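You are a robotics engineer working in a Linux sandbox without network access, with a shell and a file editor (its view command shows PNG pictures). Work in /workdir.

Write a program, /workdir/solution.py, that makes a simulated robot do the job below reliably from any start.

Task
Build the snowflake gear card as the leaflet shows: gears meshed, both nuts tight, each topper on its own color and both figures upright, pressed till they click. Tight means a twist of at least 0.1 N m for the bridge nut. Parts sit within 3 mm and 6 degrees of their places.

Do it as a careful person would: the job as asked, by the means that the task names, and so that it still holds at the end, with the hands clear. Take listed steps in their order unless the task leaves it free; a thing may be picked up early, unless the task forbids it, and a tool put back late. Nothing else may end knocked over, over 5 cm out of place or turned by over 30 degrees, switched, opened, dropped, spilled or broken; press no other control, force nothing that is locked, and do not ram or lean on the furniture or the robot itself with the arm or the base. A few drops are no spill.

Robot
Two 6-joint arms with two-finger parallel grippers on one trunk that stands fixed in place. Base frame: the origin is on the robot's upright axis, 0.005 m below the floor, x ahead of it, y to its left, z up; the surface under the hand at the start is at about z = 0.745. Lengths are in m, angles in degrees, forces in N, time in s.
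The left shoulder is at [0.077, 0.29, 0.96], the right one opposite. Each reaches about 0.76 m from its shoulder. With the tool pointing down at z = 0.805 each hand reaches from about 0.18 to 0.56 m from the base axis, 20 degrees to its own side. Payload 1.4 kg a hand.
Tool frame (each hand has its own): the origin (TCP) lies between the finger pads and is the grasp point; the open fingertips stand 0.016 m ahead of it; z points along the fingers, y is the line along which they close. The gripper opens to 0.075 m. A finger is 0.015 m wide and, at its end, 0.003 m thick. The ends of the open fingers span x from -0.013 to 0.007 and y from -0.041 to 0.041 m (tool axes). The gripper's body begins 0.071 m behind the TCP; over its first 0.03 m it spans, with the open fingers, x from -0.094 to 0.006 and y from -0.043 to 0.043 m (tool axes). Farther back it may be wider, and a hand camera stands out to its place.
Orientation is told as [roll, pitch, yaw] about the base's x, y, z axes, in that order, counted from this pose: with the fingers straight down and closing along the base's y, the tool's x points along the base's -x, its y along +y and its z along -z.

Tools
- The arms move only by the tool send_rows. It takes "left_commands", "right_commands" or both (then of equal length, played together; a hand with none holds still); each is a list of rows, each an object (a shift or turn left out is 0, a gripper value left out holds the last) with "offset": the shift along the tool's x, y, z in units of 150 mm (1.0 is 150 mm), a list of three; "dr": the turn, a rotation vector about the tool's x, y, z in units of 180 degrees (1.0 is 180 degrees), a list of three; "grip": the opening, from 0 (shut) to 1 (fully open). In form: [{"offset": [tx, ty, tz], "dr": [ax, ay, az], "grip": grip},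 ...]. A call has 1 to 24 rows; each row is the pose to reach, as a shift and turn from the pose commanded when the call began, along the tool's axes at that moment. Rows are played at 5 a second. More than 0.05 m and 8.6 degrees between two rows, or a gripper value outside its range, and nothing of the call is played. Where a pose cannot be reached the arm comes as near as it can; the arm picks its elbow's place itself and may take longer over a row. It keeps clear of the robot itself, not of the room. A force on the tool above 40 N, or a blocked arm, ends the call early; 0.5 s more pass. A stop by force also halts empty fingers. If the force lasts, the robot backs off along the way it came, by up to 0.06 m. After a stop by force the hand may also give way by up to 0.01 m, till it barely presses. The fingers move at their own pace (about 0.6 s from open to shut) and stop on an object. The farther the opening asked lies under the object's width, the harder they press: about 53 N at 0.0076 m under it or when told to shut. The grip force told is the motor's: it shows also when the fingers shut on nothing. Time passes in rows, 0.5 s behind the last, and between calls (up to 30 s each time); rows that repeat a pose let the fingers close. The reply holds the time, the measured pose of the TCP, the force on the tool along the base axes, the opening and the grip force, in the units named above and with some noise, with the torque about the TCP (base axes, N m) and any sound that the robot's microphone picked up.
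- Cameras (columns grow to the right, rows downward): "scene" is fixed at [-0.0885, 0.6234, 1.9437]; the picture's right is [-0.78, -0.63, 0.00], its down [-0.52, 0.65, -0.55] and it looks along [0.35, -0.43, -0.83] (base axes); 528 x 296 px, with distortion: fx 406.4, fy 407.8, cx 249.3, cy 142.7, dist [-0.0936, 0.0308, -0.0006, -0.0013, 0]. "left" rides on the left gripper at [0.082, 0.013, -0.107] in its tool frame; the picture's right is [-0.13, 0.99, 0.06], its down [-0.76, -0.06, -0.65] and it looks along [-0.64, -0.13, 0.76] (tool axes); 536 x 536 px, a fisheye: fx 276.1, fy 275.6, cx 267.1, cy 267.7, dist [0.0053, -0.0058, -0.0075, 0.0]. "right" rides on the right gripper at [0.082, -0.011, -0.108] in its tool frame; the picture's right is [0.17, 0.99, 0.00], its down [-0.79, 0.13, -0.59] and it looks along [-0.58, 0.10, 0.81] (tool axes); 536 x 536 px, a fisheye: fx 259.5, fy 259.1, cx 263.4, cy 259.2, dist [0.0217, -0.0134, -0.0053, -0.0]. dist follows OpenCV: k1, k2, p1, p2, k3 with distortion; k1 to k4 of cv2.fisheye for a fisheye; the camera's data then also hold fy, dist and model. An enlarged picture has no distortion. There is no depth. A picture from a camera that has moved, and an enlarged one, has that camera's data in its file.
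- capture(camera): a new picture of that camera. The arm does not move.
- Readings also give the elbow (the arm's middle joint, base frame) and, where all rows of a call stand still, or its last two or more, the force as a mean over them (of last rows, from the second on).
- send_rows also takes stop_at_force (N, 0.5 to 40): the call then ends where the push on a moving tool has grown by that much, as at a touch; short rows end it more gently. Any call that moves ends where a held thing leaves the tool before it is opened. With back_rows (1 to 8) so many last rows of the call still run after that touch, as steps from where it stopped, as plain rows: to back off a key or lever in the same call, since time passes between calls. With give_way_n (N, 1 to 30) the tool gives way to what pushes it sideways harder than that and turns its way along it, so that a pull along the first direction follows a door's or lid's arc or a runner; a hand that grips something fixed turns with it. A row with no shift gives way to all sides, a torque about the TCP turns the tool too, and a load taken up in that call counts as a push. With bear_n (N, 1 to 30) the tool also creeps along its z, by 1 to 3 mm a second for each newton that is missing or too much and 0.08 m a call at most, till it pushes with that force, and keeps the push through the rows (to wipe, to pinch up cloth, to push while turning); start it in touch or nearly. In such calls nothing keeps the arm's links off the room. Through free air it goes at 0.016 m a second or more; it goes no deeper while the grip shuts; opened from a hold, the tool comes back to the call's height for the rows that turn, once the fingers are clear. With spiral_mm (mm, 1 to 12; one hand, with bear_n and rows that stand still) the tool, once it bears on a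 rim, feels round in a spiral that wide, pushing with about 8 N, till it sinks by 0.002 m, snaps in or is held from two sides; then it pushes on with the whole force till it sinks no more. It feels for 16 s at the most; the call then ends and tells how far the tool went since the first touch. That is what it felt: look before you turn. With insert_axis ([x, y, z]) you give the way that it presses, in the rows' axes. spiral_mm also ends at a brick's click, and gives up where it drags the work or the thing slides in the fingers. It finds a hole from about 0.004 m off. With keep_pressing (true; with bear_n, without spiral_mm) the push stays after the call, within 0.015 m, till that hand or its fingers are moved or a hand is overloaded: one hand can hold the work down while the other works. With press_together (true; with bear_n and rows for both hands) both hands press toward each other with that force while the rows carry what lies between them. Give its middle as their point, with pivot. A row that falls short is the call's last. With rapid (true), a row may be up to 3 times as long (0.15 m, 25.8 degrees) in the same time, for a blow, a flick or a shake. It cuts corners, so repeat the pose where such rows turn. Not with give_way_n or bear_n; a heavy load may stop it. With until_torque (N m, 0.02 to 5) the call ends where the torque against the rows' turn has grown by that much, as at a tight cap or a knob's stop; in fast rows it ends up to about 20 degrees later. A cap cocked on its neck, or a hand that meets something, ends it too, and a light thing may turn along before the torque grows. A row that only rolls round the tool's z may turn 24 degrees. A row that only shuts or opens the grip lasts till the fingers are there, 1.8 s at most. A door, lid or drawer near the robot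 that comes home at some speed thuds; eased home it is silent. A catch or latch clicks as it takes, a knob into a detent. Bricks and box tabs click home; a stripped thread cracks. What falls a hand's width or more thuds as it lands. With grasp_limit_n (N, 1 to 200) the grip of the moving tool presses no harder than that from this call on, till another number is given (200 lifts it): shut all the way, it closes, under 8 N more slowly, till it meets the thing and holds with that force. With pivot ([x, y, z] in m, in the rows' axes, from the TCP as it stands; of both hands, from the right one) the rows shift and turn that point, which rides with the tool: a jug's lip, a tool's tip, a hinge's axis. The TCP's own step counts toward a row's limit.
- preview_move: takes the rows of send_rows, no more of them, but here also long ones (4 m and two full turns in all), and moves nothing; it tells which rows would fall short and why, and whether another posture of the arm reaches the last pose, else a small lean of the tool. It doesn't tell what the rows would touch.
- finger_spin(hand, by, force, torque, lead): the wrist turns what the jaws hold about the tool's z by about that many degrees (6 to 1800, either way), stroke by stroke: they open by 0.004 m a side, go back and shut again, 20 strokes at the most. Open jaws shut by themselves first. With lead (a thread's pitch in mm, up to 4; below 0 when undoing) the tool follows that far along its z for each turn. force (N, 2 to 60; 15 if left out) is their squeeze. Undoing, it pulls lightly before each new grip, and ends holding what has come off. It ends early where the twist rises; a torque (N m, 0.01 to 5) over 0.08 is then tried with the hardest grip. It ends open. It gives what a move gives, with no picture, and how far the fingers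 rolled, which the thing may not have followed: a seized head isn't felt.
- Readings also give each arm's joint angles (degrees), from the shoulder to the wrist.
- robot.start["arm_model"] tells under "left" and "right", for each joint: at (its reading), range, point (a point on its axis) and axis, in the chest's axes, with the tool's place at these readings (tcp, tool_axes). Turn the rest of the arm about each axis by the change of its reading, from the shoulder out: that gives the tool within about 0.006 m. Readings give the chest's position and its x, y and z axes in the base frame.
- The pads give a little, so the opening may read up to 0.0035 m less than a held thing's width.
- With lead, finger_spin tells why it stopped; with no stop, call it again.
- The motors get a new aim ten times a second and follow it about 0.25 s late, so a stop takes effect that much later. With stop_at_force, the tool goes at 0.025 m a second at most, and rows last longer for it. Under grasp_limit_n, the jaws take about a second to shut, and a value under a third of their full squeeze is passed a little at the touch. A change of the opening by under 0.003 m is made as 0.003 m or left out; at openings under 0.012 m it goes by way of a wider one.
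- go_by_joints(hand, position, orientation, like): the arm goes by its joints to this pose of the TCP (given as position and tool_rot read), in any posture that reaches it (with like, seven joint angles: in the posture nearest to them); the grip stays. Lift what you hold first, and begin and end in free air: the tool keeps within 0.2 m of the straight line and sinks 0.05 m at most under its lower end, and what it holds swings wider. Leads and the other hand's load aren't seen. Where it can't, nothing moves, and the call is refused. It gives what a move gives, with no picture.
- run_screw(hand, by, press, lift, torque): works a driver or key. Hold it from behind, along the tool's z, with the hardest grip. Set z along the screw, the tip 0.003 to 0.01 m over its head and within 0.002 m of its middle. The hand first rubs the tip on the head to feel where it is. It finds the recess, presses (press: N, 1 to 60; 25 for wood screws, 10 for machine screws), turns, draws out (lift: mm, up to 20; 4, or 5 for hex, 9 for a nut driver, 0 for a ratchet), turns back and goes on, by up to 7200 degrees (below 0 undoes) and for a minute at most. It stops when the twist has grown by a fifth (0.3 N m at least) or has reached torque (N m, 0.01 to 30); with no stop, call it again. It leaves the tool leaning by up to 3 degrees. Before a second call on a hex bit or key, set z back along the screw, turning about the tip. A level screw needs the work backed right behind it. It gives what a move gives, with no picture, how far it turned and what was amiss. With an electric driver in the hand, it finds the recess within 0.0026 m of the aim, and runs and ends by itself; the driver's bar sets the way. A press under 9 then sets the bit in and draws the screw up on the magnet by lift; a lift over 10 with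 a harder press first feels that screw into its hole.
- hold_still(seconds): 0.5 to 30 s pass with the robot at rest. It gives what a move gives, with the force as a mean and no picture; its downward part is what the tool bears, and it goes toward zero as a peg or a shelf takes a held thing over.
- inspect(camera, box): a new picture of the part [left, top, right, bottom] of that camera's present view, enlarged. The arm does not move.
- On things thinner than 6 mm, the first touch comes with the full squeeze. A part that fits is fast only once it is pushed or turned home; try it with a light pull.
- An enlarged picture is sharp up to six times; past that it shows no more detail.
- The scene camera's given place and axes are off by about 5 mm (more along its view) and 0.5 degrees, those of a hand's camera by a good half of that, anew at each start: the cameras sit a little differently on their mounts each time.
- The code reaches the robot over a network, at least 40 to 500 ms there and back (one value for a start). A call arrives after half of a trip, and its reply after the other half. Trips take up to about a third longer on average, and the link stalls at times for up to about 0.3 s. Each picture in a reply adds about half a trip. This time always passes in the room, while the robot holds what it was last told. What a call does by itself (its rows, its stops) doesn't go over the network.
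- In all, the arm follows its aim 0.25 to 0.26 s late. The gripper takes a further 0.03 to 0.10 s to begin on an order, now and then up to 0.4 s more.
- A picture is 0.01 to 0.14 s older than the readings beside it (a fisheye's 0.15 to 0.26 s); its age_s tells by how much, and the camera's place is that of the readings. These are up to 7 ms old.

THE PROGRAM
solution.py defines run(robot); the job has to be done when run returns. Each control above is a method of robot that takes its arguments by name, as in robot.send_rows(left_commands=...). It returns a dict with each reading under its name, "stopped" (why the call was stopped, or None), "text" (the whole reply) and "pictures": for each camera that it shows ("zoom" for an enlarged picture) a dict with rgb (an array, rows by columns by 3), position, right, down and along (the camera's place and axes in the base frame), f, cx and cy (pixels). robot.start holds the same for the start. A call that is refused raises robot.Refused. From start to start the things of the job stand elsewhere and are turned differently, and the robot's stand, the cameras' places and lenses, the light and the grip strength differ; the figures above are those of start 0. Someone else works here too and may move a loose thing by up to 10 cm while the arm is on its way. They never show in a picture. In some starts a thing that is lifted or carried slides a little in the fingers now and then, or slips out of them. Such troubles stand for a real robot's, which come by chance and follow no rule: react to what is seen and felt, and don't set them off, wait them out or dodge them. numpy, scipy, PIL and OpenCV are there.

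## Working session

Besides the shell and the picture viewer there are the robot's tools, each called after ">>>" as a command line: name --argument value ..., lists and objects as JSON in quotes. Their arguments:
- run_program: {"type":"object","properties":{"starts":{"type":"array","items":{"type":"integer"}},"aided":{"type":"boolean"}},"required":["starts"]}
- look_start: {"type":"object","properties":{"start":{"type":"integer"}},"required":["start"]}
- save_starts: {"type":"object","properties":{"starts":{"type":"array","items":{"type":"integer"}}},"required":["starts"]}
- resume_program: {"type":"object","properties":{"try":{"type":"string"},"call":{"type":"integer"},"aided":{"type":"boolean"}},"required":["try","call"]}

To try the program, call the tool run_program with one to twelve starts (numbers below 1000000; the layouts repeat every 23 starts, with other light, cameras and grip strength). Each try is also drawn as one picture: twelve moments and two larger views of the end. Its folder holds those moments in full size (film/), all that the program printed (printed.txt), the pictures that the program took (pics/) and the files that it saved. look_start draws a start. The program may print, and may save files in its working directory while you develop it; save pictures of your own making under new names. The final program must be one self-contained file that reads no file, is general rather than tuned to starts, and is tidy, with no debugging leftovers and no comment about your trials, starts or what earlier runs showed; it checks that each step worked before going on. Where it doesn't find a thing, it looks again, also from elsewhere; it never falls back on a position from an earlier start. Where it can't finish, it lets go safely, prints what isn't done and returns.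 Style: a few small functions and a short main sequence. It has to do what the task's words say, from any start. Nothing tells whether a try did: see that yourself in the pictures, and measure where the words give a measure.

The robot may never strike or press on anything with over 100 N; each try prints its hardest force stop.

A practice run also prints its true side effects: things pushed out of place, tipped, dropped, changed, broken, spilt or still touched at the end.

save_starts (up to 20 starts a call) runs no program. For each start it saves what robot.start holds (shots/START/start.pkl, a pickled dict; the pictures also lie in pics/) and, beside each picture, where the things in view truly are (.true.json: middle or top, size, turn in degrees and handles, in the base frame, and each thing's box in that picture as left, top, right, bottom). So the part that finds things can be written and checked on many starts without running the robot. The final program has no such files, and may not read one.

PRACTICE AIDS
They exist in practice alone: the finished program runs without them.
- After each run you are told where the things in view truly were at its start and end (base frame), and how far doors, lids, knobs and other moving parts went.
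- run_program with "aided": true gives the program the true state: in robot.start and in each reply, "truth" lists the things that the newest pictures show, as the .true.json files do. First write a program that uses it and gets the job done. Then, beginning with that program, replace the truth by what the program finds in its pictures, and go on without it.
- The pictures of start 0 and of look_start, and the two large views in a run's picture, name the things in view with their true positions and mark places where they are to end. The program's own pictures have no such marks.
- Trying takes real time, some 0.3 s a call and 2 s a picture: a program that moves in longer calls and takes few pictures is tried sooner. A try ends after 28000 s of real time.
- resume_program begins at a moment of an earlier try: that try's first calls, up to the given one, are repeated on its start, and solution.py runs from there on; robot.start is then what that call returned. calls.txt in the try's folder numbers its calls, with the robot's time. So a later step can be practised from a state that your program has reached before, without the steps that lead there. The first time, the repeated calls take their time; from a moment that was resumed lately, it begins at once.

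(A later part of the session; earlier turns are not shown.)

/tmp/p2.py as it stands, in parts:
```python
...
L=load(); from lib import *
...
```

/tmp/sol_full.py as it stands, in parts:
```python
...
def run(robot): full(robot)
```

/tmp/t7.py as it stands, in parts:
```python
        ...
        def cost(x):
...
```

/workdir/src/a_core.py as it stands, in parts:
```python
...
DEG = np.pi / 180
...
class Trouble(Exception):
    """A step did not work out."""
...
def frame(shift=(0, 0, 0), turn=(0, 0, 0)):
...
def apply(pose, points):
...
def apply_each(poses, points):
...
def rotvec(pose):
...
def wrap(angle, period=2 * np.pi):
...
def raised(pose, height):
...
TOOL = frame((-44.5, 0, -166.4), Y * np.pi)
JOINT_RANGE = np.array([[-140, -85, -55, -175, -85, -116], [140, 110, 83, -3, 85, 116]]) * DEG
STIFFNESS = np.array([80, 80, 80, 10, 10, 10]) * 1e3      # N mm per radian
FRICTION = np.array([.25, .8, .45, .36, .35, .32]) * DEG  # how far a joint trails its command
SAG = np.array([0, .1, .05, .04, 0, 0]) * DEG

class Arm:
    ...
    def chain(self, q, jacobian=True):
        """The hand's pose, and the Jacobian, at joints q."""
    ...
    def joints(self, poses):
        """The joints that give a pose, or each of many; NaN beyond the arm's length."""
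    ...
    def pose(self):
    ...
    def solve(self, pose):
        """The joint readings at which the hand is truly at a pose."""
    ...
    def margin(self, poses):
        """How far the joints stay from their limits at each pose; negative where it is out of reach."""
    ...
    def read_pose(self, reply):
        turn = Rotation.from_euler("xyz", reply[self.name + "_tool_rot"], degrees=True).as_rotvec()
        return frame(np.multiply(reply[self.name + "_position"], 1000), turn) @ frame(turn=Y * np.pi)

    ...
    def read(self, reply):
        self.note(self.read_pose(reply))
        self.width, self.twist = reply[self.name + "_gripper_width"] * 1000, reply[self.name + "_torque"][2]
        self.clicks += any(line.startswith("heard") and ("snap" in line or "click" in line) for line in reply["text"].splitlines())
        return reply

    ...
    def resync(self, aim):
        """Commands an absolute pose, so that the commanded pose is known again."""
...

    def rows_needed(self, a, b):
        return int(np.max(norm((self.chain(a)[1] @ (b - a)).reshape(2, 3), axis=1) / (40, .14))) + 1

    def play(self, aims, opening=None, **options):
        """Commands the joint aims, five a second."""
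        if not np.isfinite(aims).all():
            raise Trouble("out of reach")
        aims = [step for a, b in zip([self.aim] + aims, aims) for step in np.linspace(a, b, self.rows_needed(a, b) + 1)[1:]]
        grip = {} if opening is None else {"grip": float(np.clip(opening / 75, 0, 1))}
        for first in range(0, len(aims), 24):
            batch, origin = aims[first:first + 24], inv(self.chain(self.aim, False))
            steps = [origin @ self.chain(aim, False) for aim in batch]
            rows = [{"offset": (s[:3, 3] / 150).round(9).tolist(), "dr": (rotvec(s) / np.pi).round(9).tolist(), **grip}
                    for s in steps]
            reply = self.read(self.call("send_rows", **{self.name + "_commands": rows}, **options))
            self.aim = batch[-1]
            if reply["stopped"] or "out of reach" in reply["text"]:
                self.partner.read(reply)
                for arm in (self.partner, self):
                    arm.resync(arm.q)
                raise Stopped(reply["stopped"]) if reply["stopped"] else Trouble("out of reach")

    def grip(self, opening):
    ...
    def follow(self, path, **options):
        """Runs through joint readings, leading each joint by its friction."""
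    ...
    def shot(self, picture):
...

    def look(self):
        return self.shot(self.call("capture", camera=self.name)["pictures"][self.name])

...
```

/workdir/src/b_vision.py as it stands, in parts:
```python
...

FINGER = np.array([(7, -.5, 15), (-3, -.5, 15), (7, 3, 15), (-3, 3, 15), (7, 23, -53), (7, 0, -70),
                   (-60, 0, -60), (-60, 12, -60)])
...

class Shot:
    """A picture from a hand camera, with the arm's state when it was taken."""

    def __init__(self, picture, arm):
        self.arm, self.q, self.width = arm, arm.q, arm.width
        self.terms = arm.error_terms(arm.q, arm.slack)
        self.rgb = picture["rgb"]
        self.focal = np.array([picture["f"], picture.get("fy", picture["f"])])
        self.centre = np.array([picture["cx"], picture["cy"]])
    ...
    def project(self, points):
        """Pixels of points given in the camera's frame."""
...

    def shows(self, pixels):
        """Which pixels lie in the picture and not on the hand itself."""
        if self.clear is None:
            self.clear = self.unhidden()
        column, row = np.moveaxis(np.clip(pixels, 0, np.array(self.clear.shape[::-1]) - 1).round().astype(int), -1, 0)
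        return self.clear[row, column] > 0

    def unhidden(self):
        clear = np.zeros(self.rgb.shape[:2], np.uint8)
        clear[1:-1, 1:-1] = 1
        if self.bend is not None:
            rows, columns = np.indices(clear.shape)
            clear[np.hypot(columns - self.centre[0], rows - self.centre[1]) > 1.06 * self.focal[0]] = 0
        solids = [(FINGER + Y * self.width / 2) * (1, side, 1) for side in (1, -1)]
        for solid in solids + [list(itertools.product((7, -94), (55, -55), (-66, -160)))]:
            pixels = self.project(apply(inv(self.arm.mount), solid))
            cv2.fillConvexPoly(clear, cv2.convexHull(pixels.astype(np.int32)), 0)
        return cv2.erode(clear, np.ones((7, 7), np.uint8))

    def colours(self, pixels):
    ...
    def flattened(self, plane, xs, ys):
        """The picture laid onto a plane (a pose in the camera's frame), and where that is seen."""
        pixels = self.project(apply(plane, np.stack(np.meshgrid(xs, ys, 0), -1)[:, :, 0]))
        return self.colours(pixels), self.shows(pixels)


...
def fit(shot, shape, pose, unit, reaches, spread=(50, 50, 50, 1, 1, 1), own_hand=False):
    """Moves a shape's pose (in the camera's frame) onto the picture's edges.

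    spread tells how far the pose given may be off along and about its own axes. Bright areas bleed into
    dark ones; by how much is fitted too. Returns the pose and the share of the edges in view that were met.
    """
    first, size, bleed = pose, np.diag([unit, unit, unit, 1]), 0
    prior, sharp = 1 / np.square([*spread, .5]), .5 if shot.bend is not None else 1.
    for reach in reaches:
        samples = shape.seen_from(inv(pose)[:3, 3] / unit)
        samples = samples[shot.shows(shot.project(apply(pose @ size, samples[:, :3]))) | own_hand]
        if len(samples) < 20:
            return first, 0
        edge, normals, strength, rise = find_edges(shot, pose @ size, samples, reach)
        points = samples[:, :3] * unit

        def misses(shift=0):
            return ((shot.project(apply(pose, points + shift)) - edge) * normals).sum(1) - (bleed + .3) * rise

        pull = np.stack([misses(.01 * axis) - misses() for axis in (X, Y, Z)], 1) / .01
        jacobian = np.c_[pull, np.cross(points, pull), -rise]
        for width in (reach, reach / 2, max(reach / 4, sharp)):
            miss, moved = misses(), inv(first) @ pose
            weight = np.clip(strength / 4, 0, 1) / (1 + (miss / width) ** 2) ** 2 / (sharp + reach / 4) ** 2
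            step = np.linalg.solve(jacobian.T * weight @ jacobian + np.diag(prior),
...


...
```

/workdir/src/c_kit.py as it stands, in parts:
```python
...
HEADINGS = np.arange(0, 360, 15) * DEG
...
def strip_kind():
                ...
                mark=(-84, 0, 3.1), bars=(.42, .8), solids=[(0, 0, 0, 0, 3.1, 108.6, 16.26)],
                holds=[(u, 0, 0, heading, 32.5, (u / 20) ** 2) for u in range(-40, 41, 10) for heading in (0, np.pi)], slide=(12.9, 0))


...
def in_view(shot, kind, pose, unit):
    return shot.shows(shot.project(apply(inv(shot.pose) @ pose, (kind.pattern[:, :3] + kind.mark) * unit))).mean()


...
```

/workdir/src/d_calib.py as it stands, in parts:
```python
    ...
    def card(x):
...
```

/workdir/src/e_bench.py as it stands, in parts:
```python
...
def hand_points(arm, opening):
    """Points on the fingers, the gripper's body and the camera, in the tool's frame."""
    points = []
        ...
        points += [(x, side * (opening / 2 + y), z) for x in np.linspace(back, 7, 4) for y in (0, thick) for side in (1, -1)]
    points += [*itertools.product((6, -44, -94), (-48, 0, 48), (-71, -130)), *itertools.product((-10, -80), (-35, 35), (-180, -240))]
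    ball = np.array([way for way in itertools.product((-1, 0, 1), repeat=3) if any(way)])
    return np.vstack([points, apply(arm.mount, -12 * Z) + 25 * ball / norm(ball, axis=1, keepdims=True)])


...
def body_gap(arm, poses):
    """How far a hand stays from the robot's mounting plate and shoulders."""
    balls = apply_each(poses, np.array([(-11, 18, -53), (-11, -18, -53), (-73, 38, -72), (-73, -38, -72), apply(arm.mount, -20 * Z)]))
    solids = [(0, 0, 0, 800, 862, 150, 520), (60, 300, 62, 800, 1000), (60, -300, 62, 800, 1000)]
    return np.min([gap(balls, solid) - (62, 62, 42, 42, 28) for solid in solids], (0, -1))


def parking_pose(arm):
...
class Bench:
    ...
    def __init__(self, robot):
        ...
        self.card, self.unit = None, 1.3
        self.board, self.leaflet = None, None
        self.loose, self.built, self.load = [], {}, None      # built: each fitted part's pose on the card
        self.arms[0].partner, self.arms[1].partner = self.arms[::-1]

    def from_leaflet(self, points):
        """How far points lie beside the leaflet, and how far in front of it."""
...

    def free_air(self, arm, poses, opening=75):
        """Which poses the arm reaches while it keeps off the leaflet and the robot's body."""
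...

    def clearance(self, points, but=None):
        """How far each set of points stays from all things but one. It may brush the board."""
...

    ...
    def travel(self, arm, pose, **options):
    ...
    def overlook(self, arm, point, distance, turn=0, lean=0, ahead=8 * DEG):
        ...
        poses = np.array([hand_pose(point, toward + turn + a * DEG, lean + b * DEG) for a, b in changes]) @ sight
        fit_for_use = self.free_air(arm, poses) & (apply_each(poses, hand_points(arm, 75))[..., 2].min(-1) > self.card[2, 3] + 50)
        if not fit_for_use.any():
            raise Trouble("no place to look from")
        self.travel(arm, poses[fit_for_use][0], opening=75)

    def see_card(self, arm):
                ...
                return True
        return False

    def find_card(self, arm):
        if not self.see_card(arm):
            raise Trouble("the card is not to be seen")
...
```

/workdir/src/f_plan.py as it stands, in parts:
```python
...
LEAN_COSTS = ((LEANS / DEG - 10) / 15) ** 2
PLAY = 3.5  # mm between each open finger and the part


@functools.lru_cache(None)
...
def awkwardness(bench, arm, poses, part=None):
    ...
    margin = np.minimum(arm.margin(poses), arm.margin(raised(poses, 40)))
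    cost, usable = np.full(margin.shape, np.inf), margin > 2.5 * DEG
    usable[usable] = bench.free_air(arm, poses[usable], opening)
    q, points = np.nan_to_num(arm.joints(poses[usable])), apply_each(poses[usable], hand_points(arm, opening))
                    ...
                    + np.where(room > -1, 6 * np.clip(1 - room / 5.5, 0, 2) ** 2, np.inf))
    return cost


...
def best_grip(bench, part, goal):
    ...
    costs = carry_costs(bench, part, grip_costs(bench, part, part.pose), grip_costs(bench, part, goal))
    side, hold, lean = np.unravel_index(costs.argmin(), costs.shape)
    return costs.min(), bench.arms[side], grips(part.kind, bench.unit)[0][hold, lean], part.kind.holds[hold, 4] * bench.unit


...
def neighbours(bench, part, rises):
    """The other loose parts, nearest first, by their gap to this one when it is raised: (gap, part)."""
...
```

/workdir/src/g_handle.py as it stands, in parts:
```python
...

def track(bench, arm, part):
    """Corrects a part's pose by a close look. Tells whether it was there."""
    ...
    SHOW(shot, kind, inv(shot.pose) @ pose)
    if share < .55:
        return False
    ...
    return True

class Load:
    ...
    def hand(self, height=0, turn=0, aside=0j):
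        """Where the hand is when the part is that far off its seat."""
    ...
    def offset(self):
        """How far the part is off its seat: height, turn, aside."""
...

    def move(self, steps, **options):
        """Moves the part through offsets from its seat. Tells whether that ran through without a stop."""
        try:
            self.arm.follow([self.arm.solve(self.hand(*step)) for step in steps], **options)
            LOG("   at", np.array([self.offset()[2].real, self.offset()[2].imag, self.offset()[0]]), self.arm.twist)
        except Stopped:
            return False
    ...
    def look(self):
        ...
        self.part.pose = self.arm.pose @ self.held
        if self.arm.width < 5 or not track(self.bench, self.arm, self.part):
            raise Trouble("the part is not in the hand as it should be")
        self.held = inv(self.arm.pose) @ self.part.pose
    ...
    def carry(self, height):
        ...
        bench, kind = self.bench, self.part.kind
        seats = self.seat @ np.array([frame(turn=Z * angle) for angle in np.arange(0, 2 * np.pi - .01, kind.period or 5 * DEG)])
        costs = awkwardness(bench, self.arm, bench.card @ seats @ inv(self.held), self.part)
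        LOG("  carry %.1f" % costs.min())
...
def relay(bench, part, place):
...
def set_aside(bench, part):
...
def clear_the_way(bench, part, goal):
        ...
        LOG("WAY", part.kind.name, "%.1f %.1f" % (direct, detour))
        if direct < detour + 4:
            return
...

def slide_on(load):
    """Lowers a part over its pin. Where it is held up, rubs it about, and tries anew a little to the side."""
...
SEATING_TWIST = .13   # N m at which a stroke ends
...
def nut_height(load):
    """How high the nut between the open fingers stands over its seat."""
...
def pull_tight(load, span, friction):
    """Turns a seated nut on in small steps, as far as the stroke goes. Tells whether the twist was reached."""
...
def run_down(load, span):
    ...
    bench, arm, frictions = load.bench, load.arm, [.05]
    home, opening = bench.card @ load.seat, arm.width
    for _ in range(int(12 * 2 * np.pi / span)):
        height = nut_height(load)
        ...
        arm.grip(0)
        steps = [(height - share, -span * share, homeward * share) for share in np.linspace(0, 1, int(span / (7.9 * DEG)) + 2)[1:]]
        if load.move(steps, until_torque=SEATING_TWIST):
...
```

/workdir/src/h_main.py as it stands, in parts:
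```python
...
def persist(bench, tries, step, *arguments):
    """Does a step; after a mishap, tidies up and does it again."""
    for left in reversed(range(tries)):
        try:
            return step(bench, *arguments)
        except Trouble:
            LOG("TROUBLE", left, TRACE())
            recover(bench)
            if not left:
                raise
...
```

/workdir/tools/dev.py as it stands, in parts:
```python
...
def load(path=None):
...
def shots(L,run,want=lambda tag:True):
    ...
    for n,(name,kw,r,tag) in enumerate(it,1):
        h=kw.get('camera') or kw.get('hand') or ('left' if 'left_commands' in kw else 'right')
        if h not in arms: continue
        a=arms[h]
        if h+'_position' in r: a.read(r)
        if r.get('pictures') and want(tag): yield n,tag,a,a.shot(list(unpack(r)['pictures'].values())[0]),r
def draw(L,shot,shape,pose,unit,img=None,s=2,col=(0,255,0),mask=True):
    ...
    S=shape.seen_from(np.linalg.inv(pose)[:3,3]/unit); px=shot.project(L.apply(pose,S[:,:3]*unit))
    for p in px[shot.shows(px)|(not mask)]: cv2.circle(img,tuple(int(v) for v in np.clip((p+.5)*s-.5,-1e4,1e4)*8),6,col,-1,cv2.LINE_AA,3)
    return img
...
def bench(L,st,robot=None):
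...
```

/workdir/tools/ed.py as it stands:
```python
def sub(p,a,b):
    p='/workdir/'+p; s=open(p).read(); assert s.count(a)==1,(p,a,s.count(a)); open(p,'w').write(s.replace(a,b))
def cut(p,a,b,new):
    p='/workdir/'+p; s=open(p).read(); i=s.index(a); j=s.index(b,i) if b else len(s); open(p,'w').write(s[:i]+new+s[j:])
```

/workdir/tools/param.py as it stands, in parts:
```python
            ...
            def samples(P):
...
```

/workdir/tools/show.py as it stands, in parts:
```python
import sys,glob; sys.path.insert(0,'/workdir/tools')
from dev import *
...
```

```bash
cd /workdir && cp -r src /tmp/src_bak2 && cat > /tmp/e.py <<'EOF'
import sys; sys.path.insert(0,'/workdir/tools')
from ed import *
A,B,C,E,F,G,H='src/a_core.py','src/b_vision.py','src/c_kit.py','src/e_bench.py','src/f_plan.py','src/g_handle.py','src/h_main.py'
sub(A,'[-140, -85, -55,','[-140, -85, -66,')
sub(A,'FRICTION = np.array([.25, .8, .45, .36, .35, .32])','FRICTION = np.array([.25, .8, .41, .36, .35, .32])')
sub(A,'SAG = np.array([0, .1, .05, .04, 0, 0])','SAG = np.array([0, .1, .08, .02, 0, 0])')
cut(A,'    def rows_needed','    def play','''    def divide(self, a, b, rapid):
        """The rows that lead from one aim to the next."""
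        size = np.max(norm((self.chain(a)[1] @ (b - a)).reshape(2, 3), axis=1) / (40, .14))
        return np.linspace(a, b, int(size / (3 if rapid else 1)) + 2)[1:]

''')
sub(A,'for step in np.linspace(a, b, self.rows_needed(a, b) + 1)[1:]]','for step in self.divide(a, b, "rapid" in options)]')
cut(B,'    def shows','    def unhidden','''    def shows(self, points):
        """Which points (camera's frame) lie in the picture and not behind the robot's own parts."""
        if self.clear is None:
            self.clear = self.unhidden()
        pixels, camera = np.clip(self.project(points), 0, np.array(self.clear.shape[::-1]) - 1).round().astype(int), self.pose
        return (self.clear[pixels[..., 1], pixels[..., 0]] > 0) & past_plate(apply(camera, points), camera[:3, 3])

''')
sub(B,'''        pixels = self.project(apply(plane, np.stack(np.meshgrid(xs, ys, 0), -1)[:, :, 0]))
        return self.colours(pixels), self.shows(pixels)''','''        points = apply(plane, np.stack(np.meshgrid(xs, ys, 0), -1)[:, :, 0])
        return self.colours(self.project(points)), self.shows(points)''')
sub(B,'shot.shows(shot.project(apply(pose @ size, samples[:, :3])))','shot.shows(apply(pose @ size, samples[:, :3]))')
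sub(B,'class Shot:','''def past_plate(points, eye):
    """Which lines of sight pass in front of the robot's mounting plate."""
    share = np.clip((PLATE_TOP - points[..., 2]) / (eye[..., 2] - points[..., 2]), 0, 1)
    return points[..., 0] + (eye[..., 0] - points[..., 0]) * share > PLATE_FRONT + 2


class Shot:''')
sub(B,'FINGER = np','PLATE_FRONT, PLATE_TOP = 150, 862\nFINGER = np')
sub(C,'shot.shows(shot.project(apply(inv(shot.pose) @ pose, (kind.pattern[:, :3] + kind.mark) * unit))).mean()','shot.shows(apply(inv(shot.pose) @ pose, (kind.pattern[:, :3] + kind.mark) * unit)).mean()')
sub(C,'range(-40, 41, 10)','range(-60, 61, 10)')
sub('tools/dev.py','px[shot.shows(px)|(not mask)]','px[shot.shows(L.apply(pose,S[:,:3]*unit))|(not mask)]')
sub(E,'(0, 0, 0, 800, 862, 150, 520)','(0, 0, 0, 800, PLATE_TOP, PLATE_FRONT, 520)')
sub(E,'''    points += [*itertools.product((6, -44, -94), (-48, 0, 48), (-71, -130)), *itertools.product((-10, -80), (-35, 35), (-180, -240))]
''','''    for z, half in ((-71, 43), (-130, 48)):
        points += itertools.product((6, -44, -94), (-half, 0, half), [z])
    points += itertools.product((-10, -80), (-35, 35), (-180, -240))
''')
cut(E,'    def free_air','    def clearance','''    def elbow_room(self, arm, poses, opening=75):
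        """How far the hand keeps off the leaflet and the robot's body at each pose."""
        leaflet = np.maximum(*self.from_leaflet(apply_each(poses, hand_points(arm, opening)))).min(-1)
        return np.minimum(leaflet + 5, body_gap(arm, poses))

''')
sub(E,'''        fit_for_use = self.free_air(arm, poses) & (apply_each(poses, hand_points(arm, 75))[..., 2].min(-1) > self.card[2, 3] + 50)
        if not fit_for_use.any():
            raise Trouble("no place to look from")
        self.travel(arm, poses[fit_for_use][0], opening=75)''','''        poses = poses[(arm.margin(poses) > 3 * DEG) & (self.elbow_room(arm, poses) > 10)
                      & (apply_each(poses, hand_points(arm, 75))[..., 2].min(-1) > self.card[2, 3] + 50)]
        if not len(poses):
            raise Trouble("no place to look from")
        self.travel(arm, poses[past_plate(point - 20 * X, (poses @ arm.mount)[:, :3, 3]).argmax()], opening=75)''')
cut(F,'    usable[usable] = bench.free_air','    return cost\n','''    poses = poses[usable]
    q, air = np.nan_to_num(arm.joints(poses)), bench.elbow_room(arm, poses, opening)
    room = bench.clearance(apply_each(poses, hand_points(arm, opening)), part)
    in_sight = past_plate(poses[:, :3, 3] - 12 * X, raised(poses @ arm.mount, 30)[:, :3, 3])
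    cost[usable] = np.where((air > 2) & (room > -1) & in_sight,
                            (6 * DEG / margin[usable]) ** 2 + ((q[:, [0, 4, 5]] / DEG / (80, 45, 150)) ** 2).sum(1)
                            + 20 / air + 6 * np.clip(1 - room / 5.5, 0, 2) ** 2, np.inf)
''')
sub(F,'''    side, hold, lean = np.unravel_index(costs.argmin(), costs.shape)
    return costs.min(),''','''    change = 4 * bench.mishaps * np.random.default_rng(bench.mishaps).random((*costs.shape[:2], 1))
    side, hold, lean = np.unravel_index((costs + change).argmin(), costs.shape)
    return costs.min(),''')
sub(E,'        self.board, self.leaflet = None, None\n','        self.board, self.leaflet, self.mishaps = None, None, 0\n')
sub(H,'''    for left in reversed(range(tries)):
        try:''','''    for bench.mishaps in range(tries):
        try:''')
sub(H,'LOG("TROUBLE", left,','LOG("TROUBLE", bench.mishaps,')
sub(H,'if not left:','if bench.mishaps == tries - 1:')
sub(G,'def track(bench, arm, part):','def track(bench, arm, part, least=.55):')
sub(G,'if share < .55:','if share < least:')
sub(G,'not track(self.bench, self.arm, self.part):\n            raise','not track(self.bench, self.arm, self.part, .33):\n            raise')
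cut(G,'    def move(self','    def look(self','''    def move(self, steps, **options):
        """Moves the part through offsets from its seat."""
        self.arm.follow([self.arm.solve(self.hand(*step)) for step in steps], **options)
        LOG("   at", np.array([self.offset()[2].real, self.offset()[2].imag, self.offset()[0]]), self.arm.twist)

''')
cut(G,'        steps = [(height - share, -span','    return False\n\n\n#' if 0 else None,'''        options = {"rapid": True} if height > 2 else {"until_torque": SEATING_TWIST}
        try:
            load.move([(height - share, -span * share, homeward * share) for share in shares[1:]], **options)
            frictions.append(arm.twist)
        except Stopped:
            if pull_tight(load, span, np.median(frictions)):
                arm.grip(opening)
                return nut_height(load) < 1.5
        arm.grip(opening)
        turn = wrap(load.offset()[1] + span / 2) - span / 2
        load.move([(height, turn * share) for share in shares[-2::-1]], rapid=True)
    return False


''')
sub(G,'    home, opening = bench.card @ load.seat, arm.width\n','    home, opening, shares = bench.card @ load.seat, arm.width, np.linspace(0, 1, round(span / HEADINGS[1]) + 1)\n')
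EOF
python /tmp/e.py && (python /tmp/p2.py 0 1 2 3 4 5 6 & python /tmp/p2.py 7 8 9 10 11 12; wait) | sed 's/  */ /g'
```

```text
0 [491. 56.] 6s STROKE 6.5 lean 10 span 180 | HOLD 6.3 [122.73 -48.52 15.81] room 94 | STROKE 6.6 lean 10 span 180 | HOLD 5.7 [-65.61 -47.58 15. ] room 58
7 [497. 67.] 8s strip 16 l45 relay 16 (2s) from [ 405. -227.] | STROKE 6.6 lean 10 span 180 | HOLD 6.6 [118.6 -46.52 15.81] room 77 | STROKE 7.9 lean 15 span 150 | HOLD 5.8 [-61.87 -44.52 15. ] room 56 | MISSING gingerbread man
1 [464. -19.] 8s strip 8 r-10 | STROKE 6.8 lean 10 span 180 | HOLD 6.6 [110.61 -42.03 15.47] room 68 | STROKE 6.8 lean 10 span 180 | HOLD 6.8 [-111.47 -43.51 15.81] room 68
8 [415. 61.] 9s STROKE 6.5 lean 10 span 180 | HOLD 6.6 [120.47 -46.2 15.47] room 81 | STROKE 6.7 lean 10 span 180 | HOLD 6.3 [-120.47 -46.2 15.47] room 92 | gingerbread man 9 r-20
2 [538. -18.] 5s STROKE 10.8 lean 25 span 120 | HOLD 5.4 [ 54.92 -40.85 15.47] room 59 | STROKE 9.2 lean 25 span 150 | HOLD 8.3 [-110.43 -40.16 15. ] room 53
3 [546. 7.] 8s strip inf l-45 relay 14 (2s) from [391. -9.] | nut 14 r45 relay 5 (1s) from [ 476. -320.] | STROKE 9.1 lean 20 span 135 | HOLD 5.6 [ 59.82 -48.04 15.81] room 55 | STROKE 12.9 lean 30 span 105 | HOLD 6.0 [-63.01 -47.19 15.47] room 53 | tealtopper 8 r45 | greentopper 8 r45
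9 [481. 10.] 11s STROKE 6.9 lean 10 span 180 | HOLD 7.3 [108.64 -42.32 15.81] room 58 | STROKE 6.9 lean 10 span 180 | HOLD 6.9 [-107.78 -40.84 15.47] room 62 | gingerbread man 16 r25 relay 4 (4s) from [ 272. -328.]
4 [505. 2.] 7s pink gear 9 l45 | STROKE 6.6 lean 10 span 180 | HOLD 6.3 [119.5 -47.15 15.81] room 87 | STROKE 6.7 lean 10 span 180 | HOLD 6.3 [-119.5 -47.15 15.81] room 83 | redtopper 9 r35
10 [542. -20.] 7s strip 8 r-20 | STROKE 9.2 lean 20 span 135 | HOLD 6.1 [112.46 -44.65 15.81] room 89 | STROKE 9.0 lean 25 span 150 | HOLD 6.5 [-113.32 -44.54 15.81] room 74 | MISSING topper | gingerbread man 15 r25 relay 2 (2s) from [ 372. -336.]
5 [494. -11.] 6s STROKE 6.8 lean 10 span 180 | HOLD 6.6 [114.05 -44.6 15.81] room 72 | STROKE 6.8 lean 10 span 180 | HOLD 6.5 [-114.05 -44.6 15.81] room 77
6 [538. 16.] 6s STROKE 8.6 lean 20 span 135 | HOLD 5.7 [ 61.85 -49.76 15.81] room 54 | STROKE 11.0 lean 30 span 120 | HOLD 6.1 [-124.55 -49.76 15.81] room 108 | mug 21 l-25 relay 2 (2s) from [384. 330.]
11 [417. 43.] 14s spacer 9 r-20 | strip inf l-45 relay 26 (7s) from [220. -39.] | STROKE 6.7 lean 10 span 180 | HOLD 7.0 [112.48 -43.94 15.81] room 71 | STROKE 6.9 lean 10 span 180 | HOLD 6.4 [-111.63 -42.46 15.47] room 79 | MISSING gingerbread man
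12 [430. -92.] 6s STROKE 7.1 lean 10 span 180 | HOLD 6.3 [115.06 -43.91 15.47] room 83 | STROKE 6.6 lean 10 span 180 | HOLD 6.8 [-115.06 -43.91 15.47] room 71 | pinktopper 7 r-15 | gingerbread man 8 r-10
```

```bash
cd /workdir && cat > tools/mock.py <<'EOF'
"""kinematic stand-in for the robot: only catches Python errors and counts rows"""
import sys; sys.path.insert(0,'/workdir/tools')
from dev import *
L=load(); from lib import *
def go(st,fail=0):
    B=bench(L,st); F=B.robot; A={a.name:a for a in B.arms}; cmd={h:a.chain(a.aim,False) for h,a in A.items()}; q={h:a.q for h,a in A.items()}; w={h:.075 for h in A}; S=dict(t=0,n=0,h=7.,tw=0); rng=np.random.default_rng(st); out=[]
    def reply(stop=None):
        r=dict(text='heard: snap',stopped=stop); S['n']+=1; S['t']+=.9
        for h,a in A.items():
            T=a.chain(q[h],False); r.update({h+'_position':T[:3,3]/1000,h+'_tool_rot':Rotation.from_matrix((T@frame(turn=Y*np.pi))[:3,:3]).as_euler('xyz',degrees=True),h+'_gripper_width':max(w[h],.011),h+'_torque':[0,0,S['tw']]})
        return r
    def send_rows(until_torque=None,rapid=False,**kw):
        for h,a in A.items():
            o=cmd[h]
            for row in kw.get(h+'_commands',[]):
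                T=o@frame(np.multiply(row['offset'],150),np.multiply(row['dr'],np.pi)); d=inv(cmd[h])@T; k=3 if rapid else 1; assert norm(d[:3,3])<50*k and norm(rotvec(d))<8.6*DEG*k
                cmd[h]=T; aim=a.joints(T)+L.SAG; q[h]=np.clip(q[h],aim-L.FRICTION,aim+L.FRICTION); w[h]=row.get('grip',w[h]/.075)*.075; S['t']+=.2
        if until_torque and S['h']<1: S['tw']=.4; return reply('the torque grew')
        return reply('a held thing left' if rng.random()<fail/10 else None)
    def go_by_joints(hand,position,orientation): cmd[hand]=A[hand].read_pose({hand+'_position':position,hand+'_tool_rot':orientation}); q[hand]=A[hand].joints(cmd[hand]); return reply()
    F.send_rows,F.go_by_joints=send_rows,go_by_joints
    def nh(load):
        if S['tw']: S['tw'],S['h']=0,7.; return .5
        S['h']-=.5; return S['h']
    all_=list(B.loose)
    def sv(b,turn=0): b.loose=[p for p in all_ if p not in b.built]
    L.track=lambda *a,**k:rng.random()>=fail; B.see_card=lambda arm:rng.random()>=fail/3; L.nut_height=nh; L.calibrate=lambda b:[a.resync(a.solve(parking_pose(a))) for a in b.arms]; L.survey=sv; keep=L.Bench; L.Bench=lambda r:B
    L.TRACE=lambda:str(sys.exc_info()[1]); L.LOG=lambda *a:a[0]=='TROUBLE' and out.append(a[2][:24])
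    try: L.run(F)
    finally: L.Bench=keep
    print(st,S,out)
for s in sys.argv[2:]: go(int(s),float(sys.argv[1]))
EOF
(python tools/mock.py 0 3 4 11 6 & python tools/mock.py .08 0 1 9; wait) 2>&1 | cut -c1-500
```

```text
Stopped: the nut does not come tight on the strip. Not done: tightening the left nut, right nut, tightening the right nut, teal topper, pink topper, blue topper, yellow topper, green topper, red topper, gingerbread man, mug.
3 {'t': 3479.399999999547, 'n': 1620, 'h': 5.0, 'tw': 0} ['the nut does not come ti', 'the nut does not come ti', 'the nut does not come ti', 'the nut does not come ti', 'the nut does not come ti', 'the nut does not come ti', 'the nut does not come ti', 'the nut does not come ti']
The card is built.
4 {'t': 1185.600000000083, 'n': 466, 'h': 7.0, 'tw': 0} ["the part's place is out ", "the part's place is out "]
Stopped: it is nowhere to be seen. Not done: gingerbread man, mug.
11 {'t': 1017.9000000000519, 'n': 407, 'h': 7.0, 'tw': 0} []
Stopped: the nut does not come tight on the strip. Not done: tightening the right nut, teal topper, pink topper, blue topper, yellow topper, green topper, red topper, gingerbread man, mug.
6 {'t': 3814.2999999994277, 'n': 1869, 'h': 3.0, 'tw': 0} ['the nut does not come ti', 'the nut does not come ti', 'the nut does not come ti', 'the nut does not come ti', 'the nut does not come ti', 'the nut does not come ti', 'the nut does not come ti', 'the nut does not come ti']
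The card is built.
0 {'t': 1938.1000000002234, 'n': 753, 'h': 7.0, 'tw': 0} ['the part is not where it', 'the part is not where it', 'the part is not in the h', 'the part is not where it', 'the part is not in the h', 'a held thing left', 'the part is not in the h', 'a held thing left', 'the part is not in the h', 'the part is not in the h', 'the part is not where it', 'a held thing left', 'the part is not where it', 'the part is not in the h', "the part's place is out ", 'the card is not to be se', 'the part is no
The card is built.
1 {'t': 1859.00000000021, 'n': 718, 'h': 7.0, 'tw': 0} ['the part is not in the h', 'a held thing left', 'the part is not in the h', 'the part is not where it', 'the part is not in the h', 'the part is not where it', 'the part does not sit ri', 'the part is not in the h', 'the part is not in the h', 'a held thing left', 'a held thing left', 'the part is not where it', 'the part is not where it', 'the part is not in the h', 'the part is not in the h', 'a held thing left', 'the part is not where i
The card is built.
9 {'t': 1798.7000000001965, 'n': 707, 'h': 7.0, 'tw': 0} ['the part is not in the h', 'the part is not where it', 'the part is not where it', 'the part is not where it', 'the part is not where it', 'the card is not to be se', 'a held thing left', 'the part is not where it', 'a held thing left', 'the part is not where it', 'the part is not in the h', 'the part is not where it', 'the part is not where it', 'the part is not where it', "the part's place is out ", "the part's place is out ", "the par
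```

```bash
cd /workdir && cat >> tools/ed.py <<'EOF'
A,B,C,D,E,F,G,H='src/a_core.py','src/b_vision.py','src/c_kit.py','src/d_calib.py','src/e_bench.py','src/f_plan.py','src/g_handle.py','src/h_main.py'
EOF
cat > /tmp/e.py <<'EOF'
import sys; sys.path.insert(0,'/workdir/tools')
from ed import *
sub(F,'margin > 2.5 * DEG','margin > DEG')
sub(F,'(air > 2) & (room > -1)','(air > .5) & (room > -3)')
sub(F,'** 2, np.inf)','** 2 + TIGHT_SPOT * (room < -1), np.inf)')
sub(F,'PLAY = 3.5  # mm between each open finger and the part\n','PLAY = 3.5       # mm between each open finger and the part\nTIGHT_SPOT = 50  # the cost of a pose in which the hand may graze something\n')
cut(G,'        if direct < detour + 4:','def slide_on','''        close = [other for room, other in neighbours(bench, part, [0]) if room < 30]
        if close and min(direct, detour) > TIGHT_SPOT:
            set_aside(bench, close[0])
        elif detour + 4 < direct:
            relay(bench, part, stop)
        else:
            return


''')
sub('tools/mock.py',"if until_torque and S['h']<1: S['tw']=.4;","if until_torque and S['h']<1: S['tw']=.4;")
sub('tools/mock.py',"kw.get(h+'_commands',[]):","kw.get(h+'_commands',[])[:5 if until_torque and S['h']<1 else 99]:")
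EOF
python /tmp/e.py; (python tools/mock.py 0 3 4 & python tools/mock.py 0 6 11; wait) 2>&1 | cut -c1-300; rm -f /tmp/lib_*.py; rm -rf runs/00[2-8]* runs/012* runs/013*; free -m
```

```text
The card is built.
3 {'t': 1092.8000000000632, 'n': 446, 'h': 7.0, 'tw': 0} []
The card is built.
4 {'t': 1177.4000000000806, 'n': 466, 'h': 7.0, 'tw': 0} ["the part's place is out ", "the part's place is out "]
The card is built.
6 {'t': 1113.7000000000683, 'n': 449, 'h': 7.0, 'tw': 0} []
Stopped: it is nowhere to be seen. Not done: gingerbread man, mug.
11 {'t': 1009.50000000005, 'n': 407, 'h': 7.0, 'tw': 0} []
               total        used        free      shared  buff/cache   available
Mem:            3984         343        3438          13         426        3640
Swap:              0           0           0
```

```bash
cd /workdir && sed "s/L.LOG=lambda \*a:a\[0\]=='TROUBLE' and out.append(a\[2\]\[:24\])/L.LOG=lambda *a:a[0].split()[0] in('TROUBLE','PICK','WAY','carry') and print(*a)/" tools/mock.py > /tmp/mock2.py && python /tmp/mock2.py 0 4 | grep -B5 -A5 TROUBLE | cut -c1-200
```

```text
PICK topper yellow 4.5 right lean 35 [ 681.07 -226.26  747.66]
  carry 0.5
WAY topper 3.8 inf
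PICK topper green 3.8 right lean 25 [ 377.13 -278.04  752.33]
  carry inf
TROUBLE 0 the part's place is out of reach
  carry 0.2
WAY topper 2.6 inf
PICK topper green 2.6 right lean 25 [ 485.69 -267.38  753.  ]
  carry inf
TROUBLE 1 the part's place is out of reach
  carry 0.2
WAY topper 2.4 inf
PICK topper green 2.4 right lean 25 [ 485.89 -267.37  753.34]
  carry 0.9
WAY topper 9.0 inf
```

```bash
cd /workdir && cat > /tmp/e.py <<'EOF'
import sys; sys.path.insert(0,'/workdir/tools')
from ed import *
sub(G,"        seats = self.seat @ np.array([frame(turn=Z * angle) for angle in np.arange(0, 2 * np.pi - .01, kind.period or 5 * DEG)])\n",
"        step = 5 * DEG if kind in (SPACER, NUT, TOPPER) else kind.period\n        seats = self.seat @ np.array([frame(turn=Z * angle) for angle in np.arange(0, 2 * np.pi - .01, step)])\n")
EOF
python /tmp/e.py; python tools/mock.py 0 4 | cut -c1-300
```

```text
The card is built.
4 {'t': 1074.600000000062, 'n': 426, 'h': 7.0, 'tw': 0} []
```

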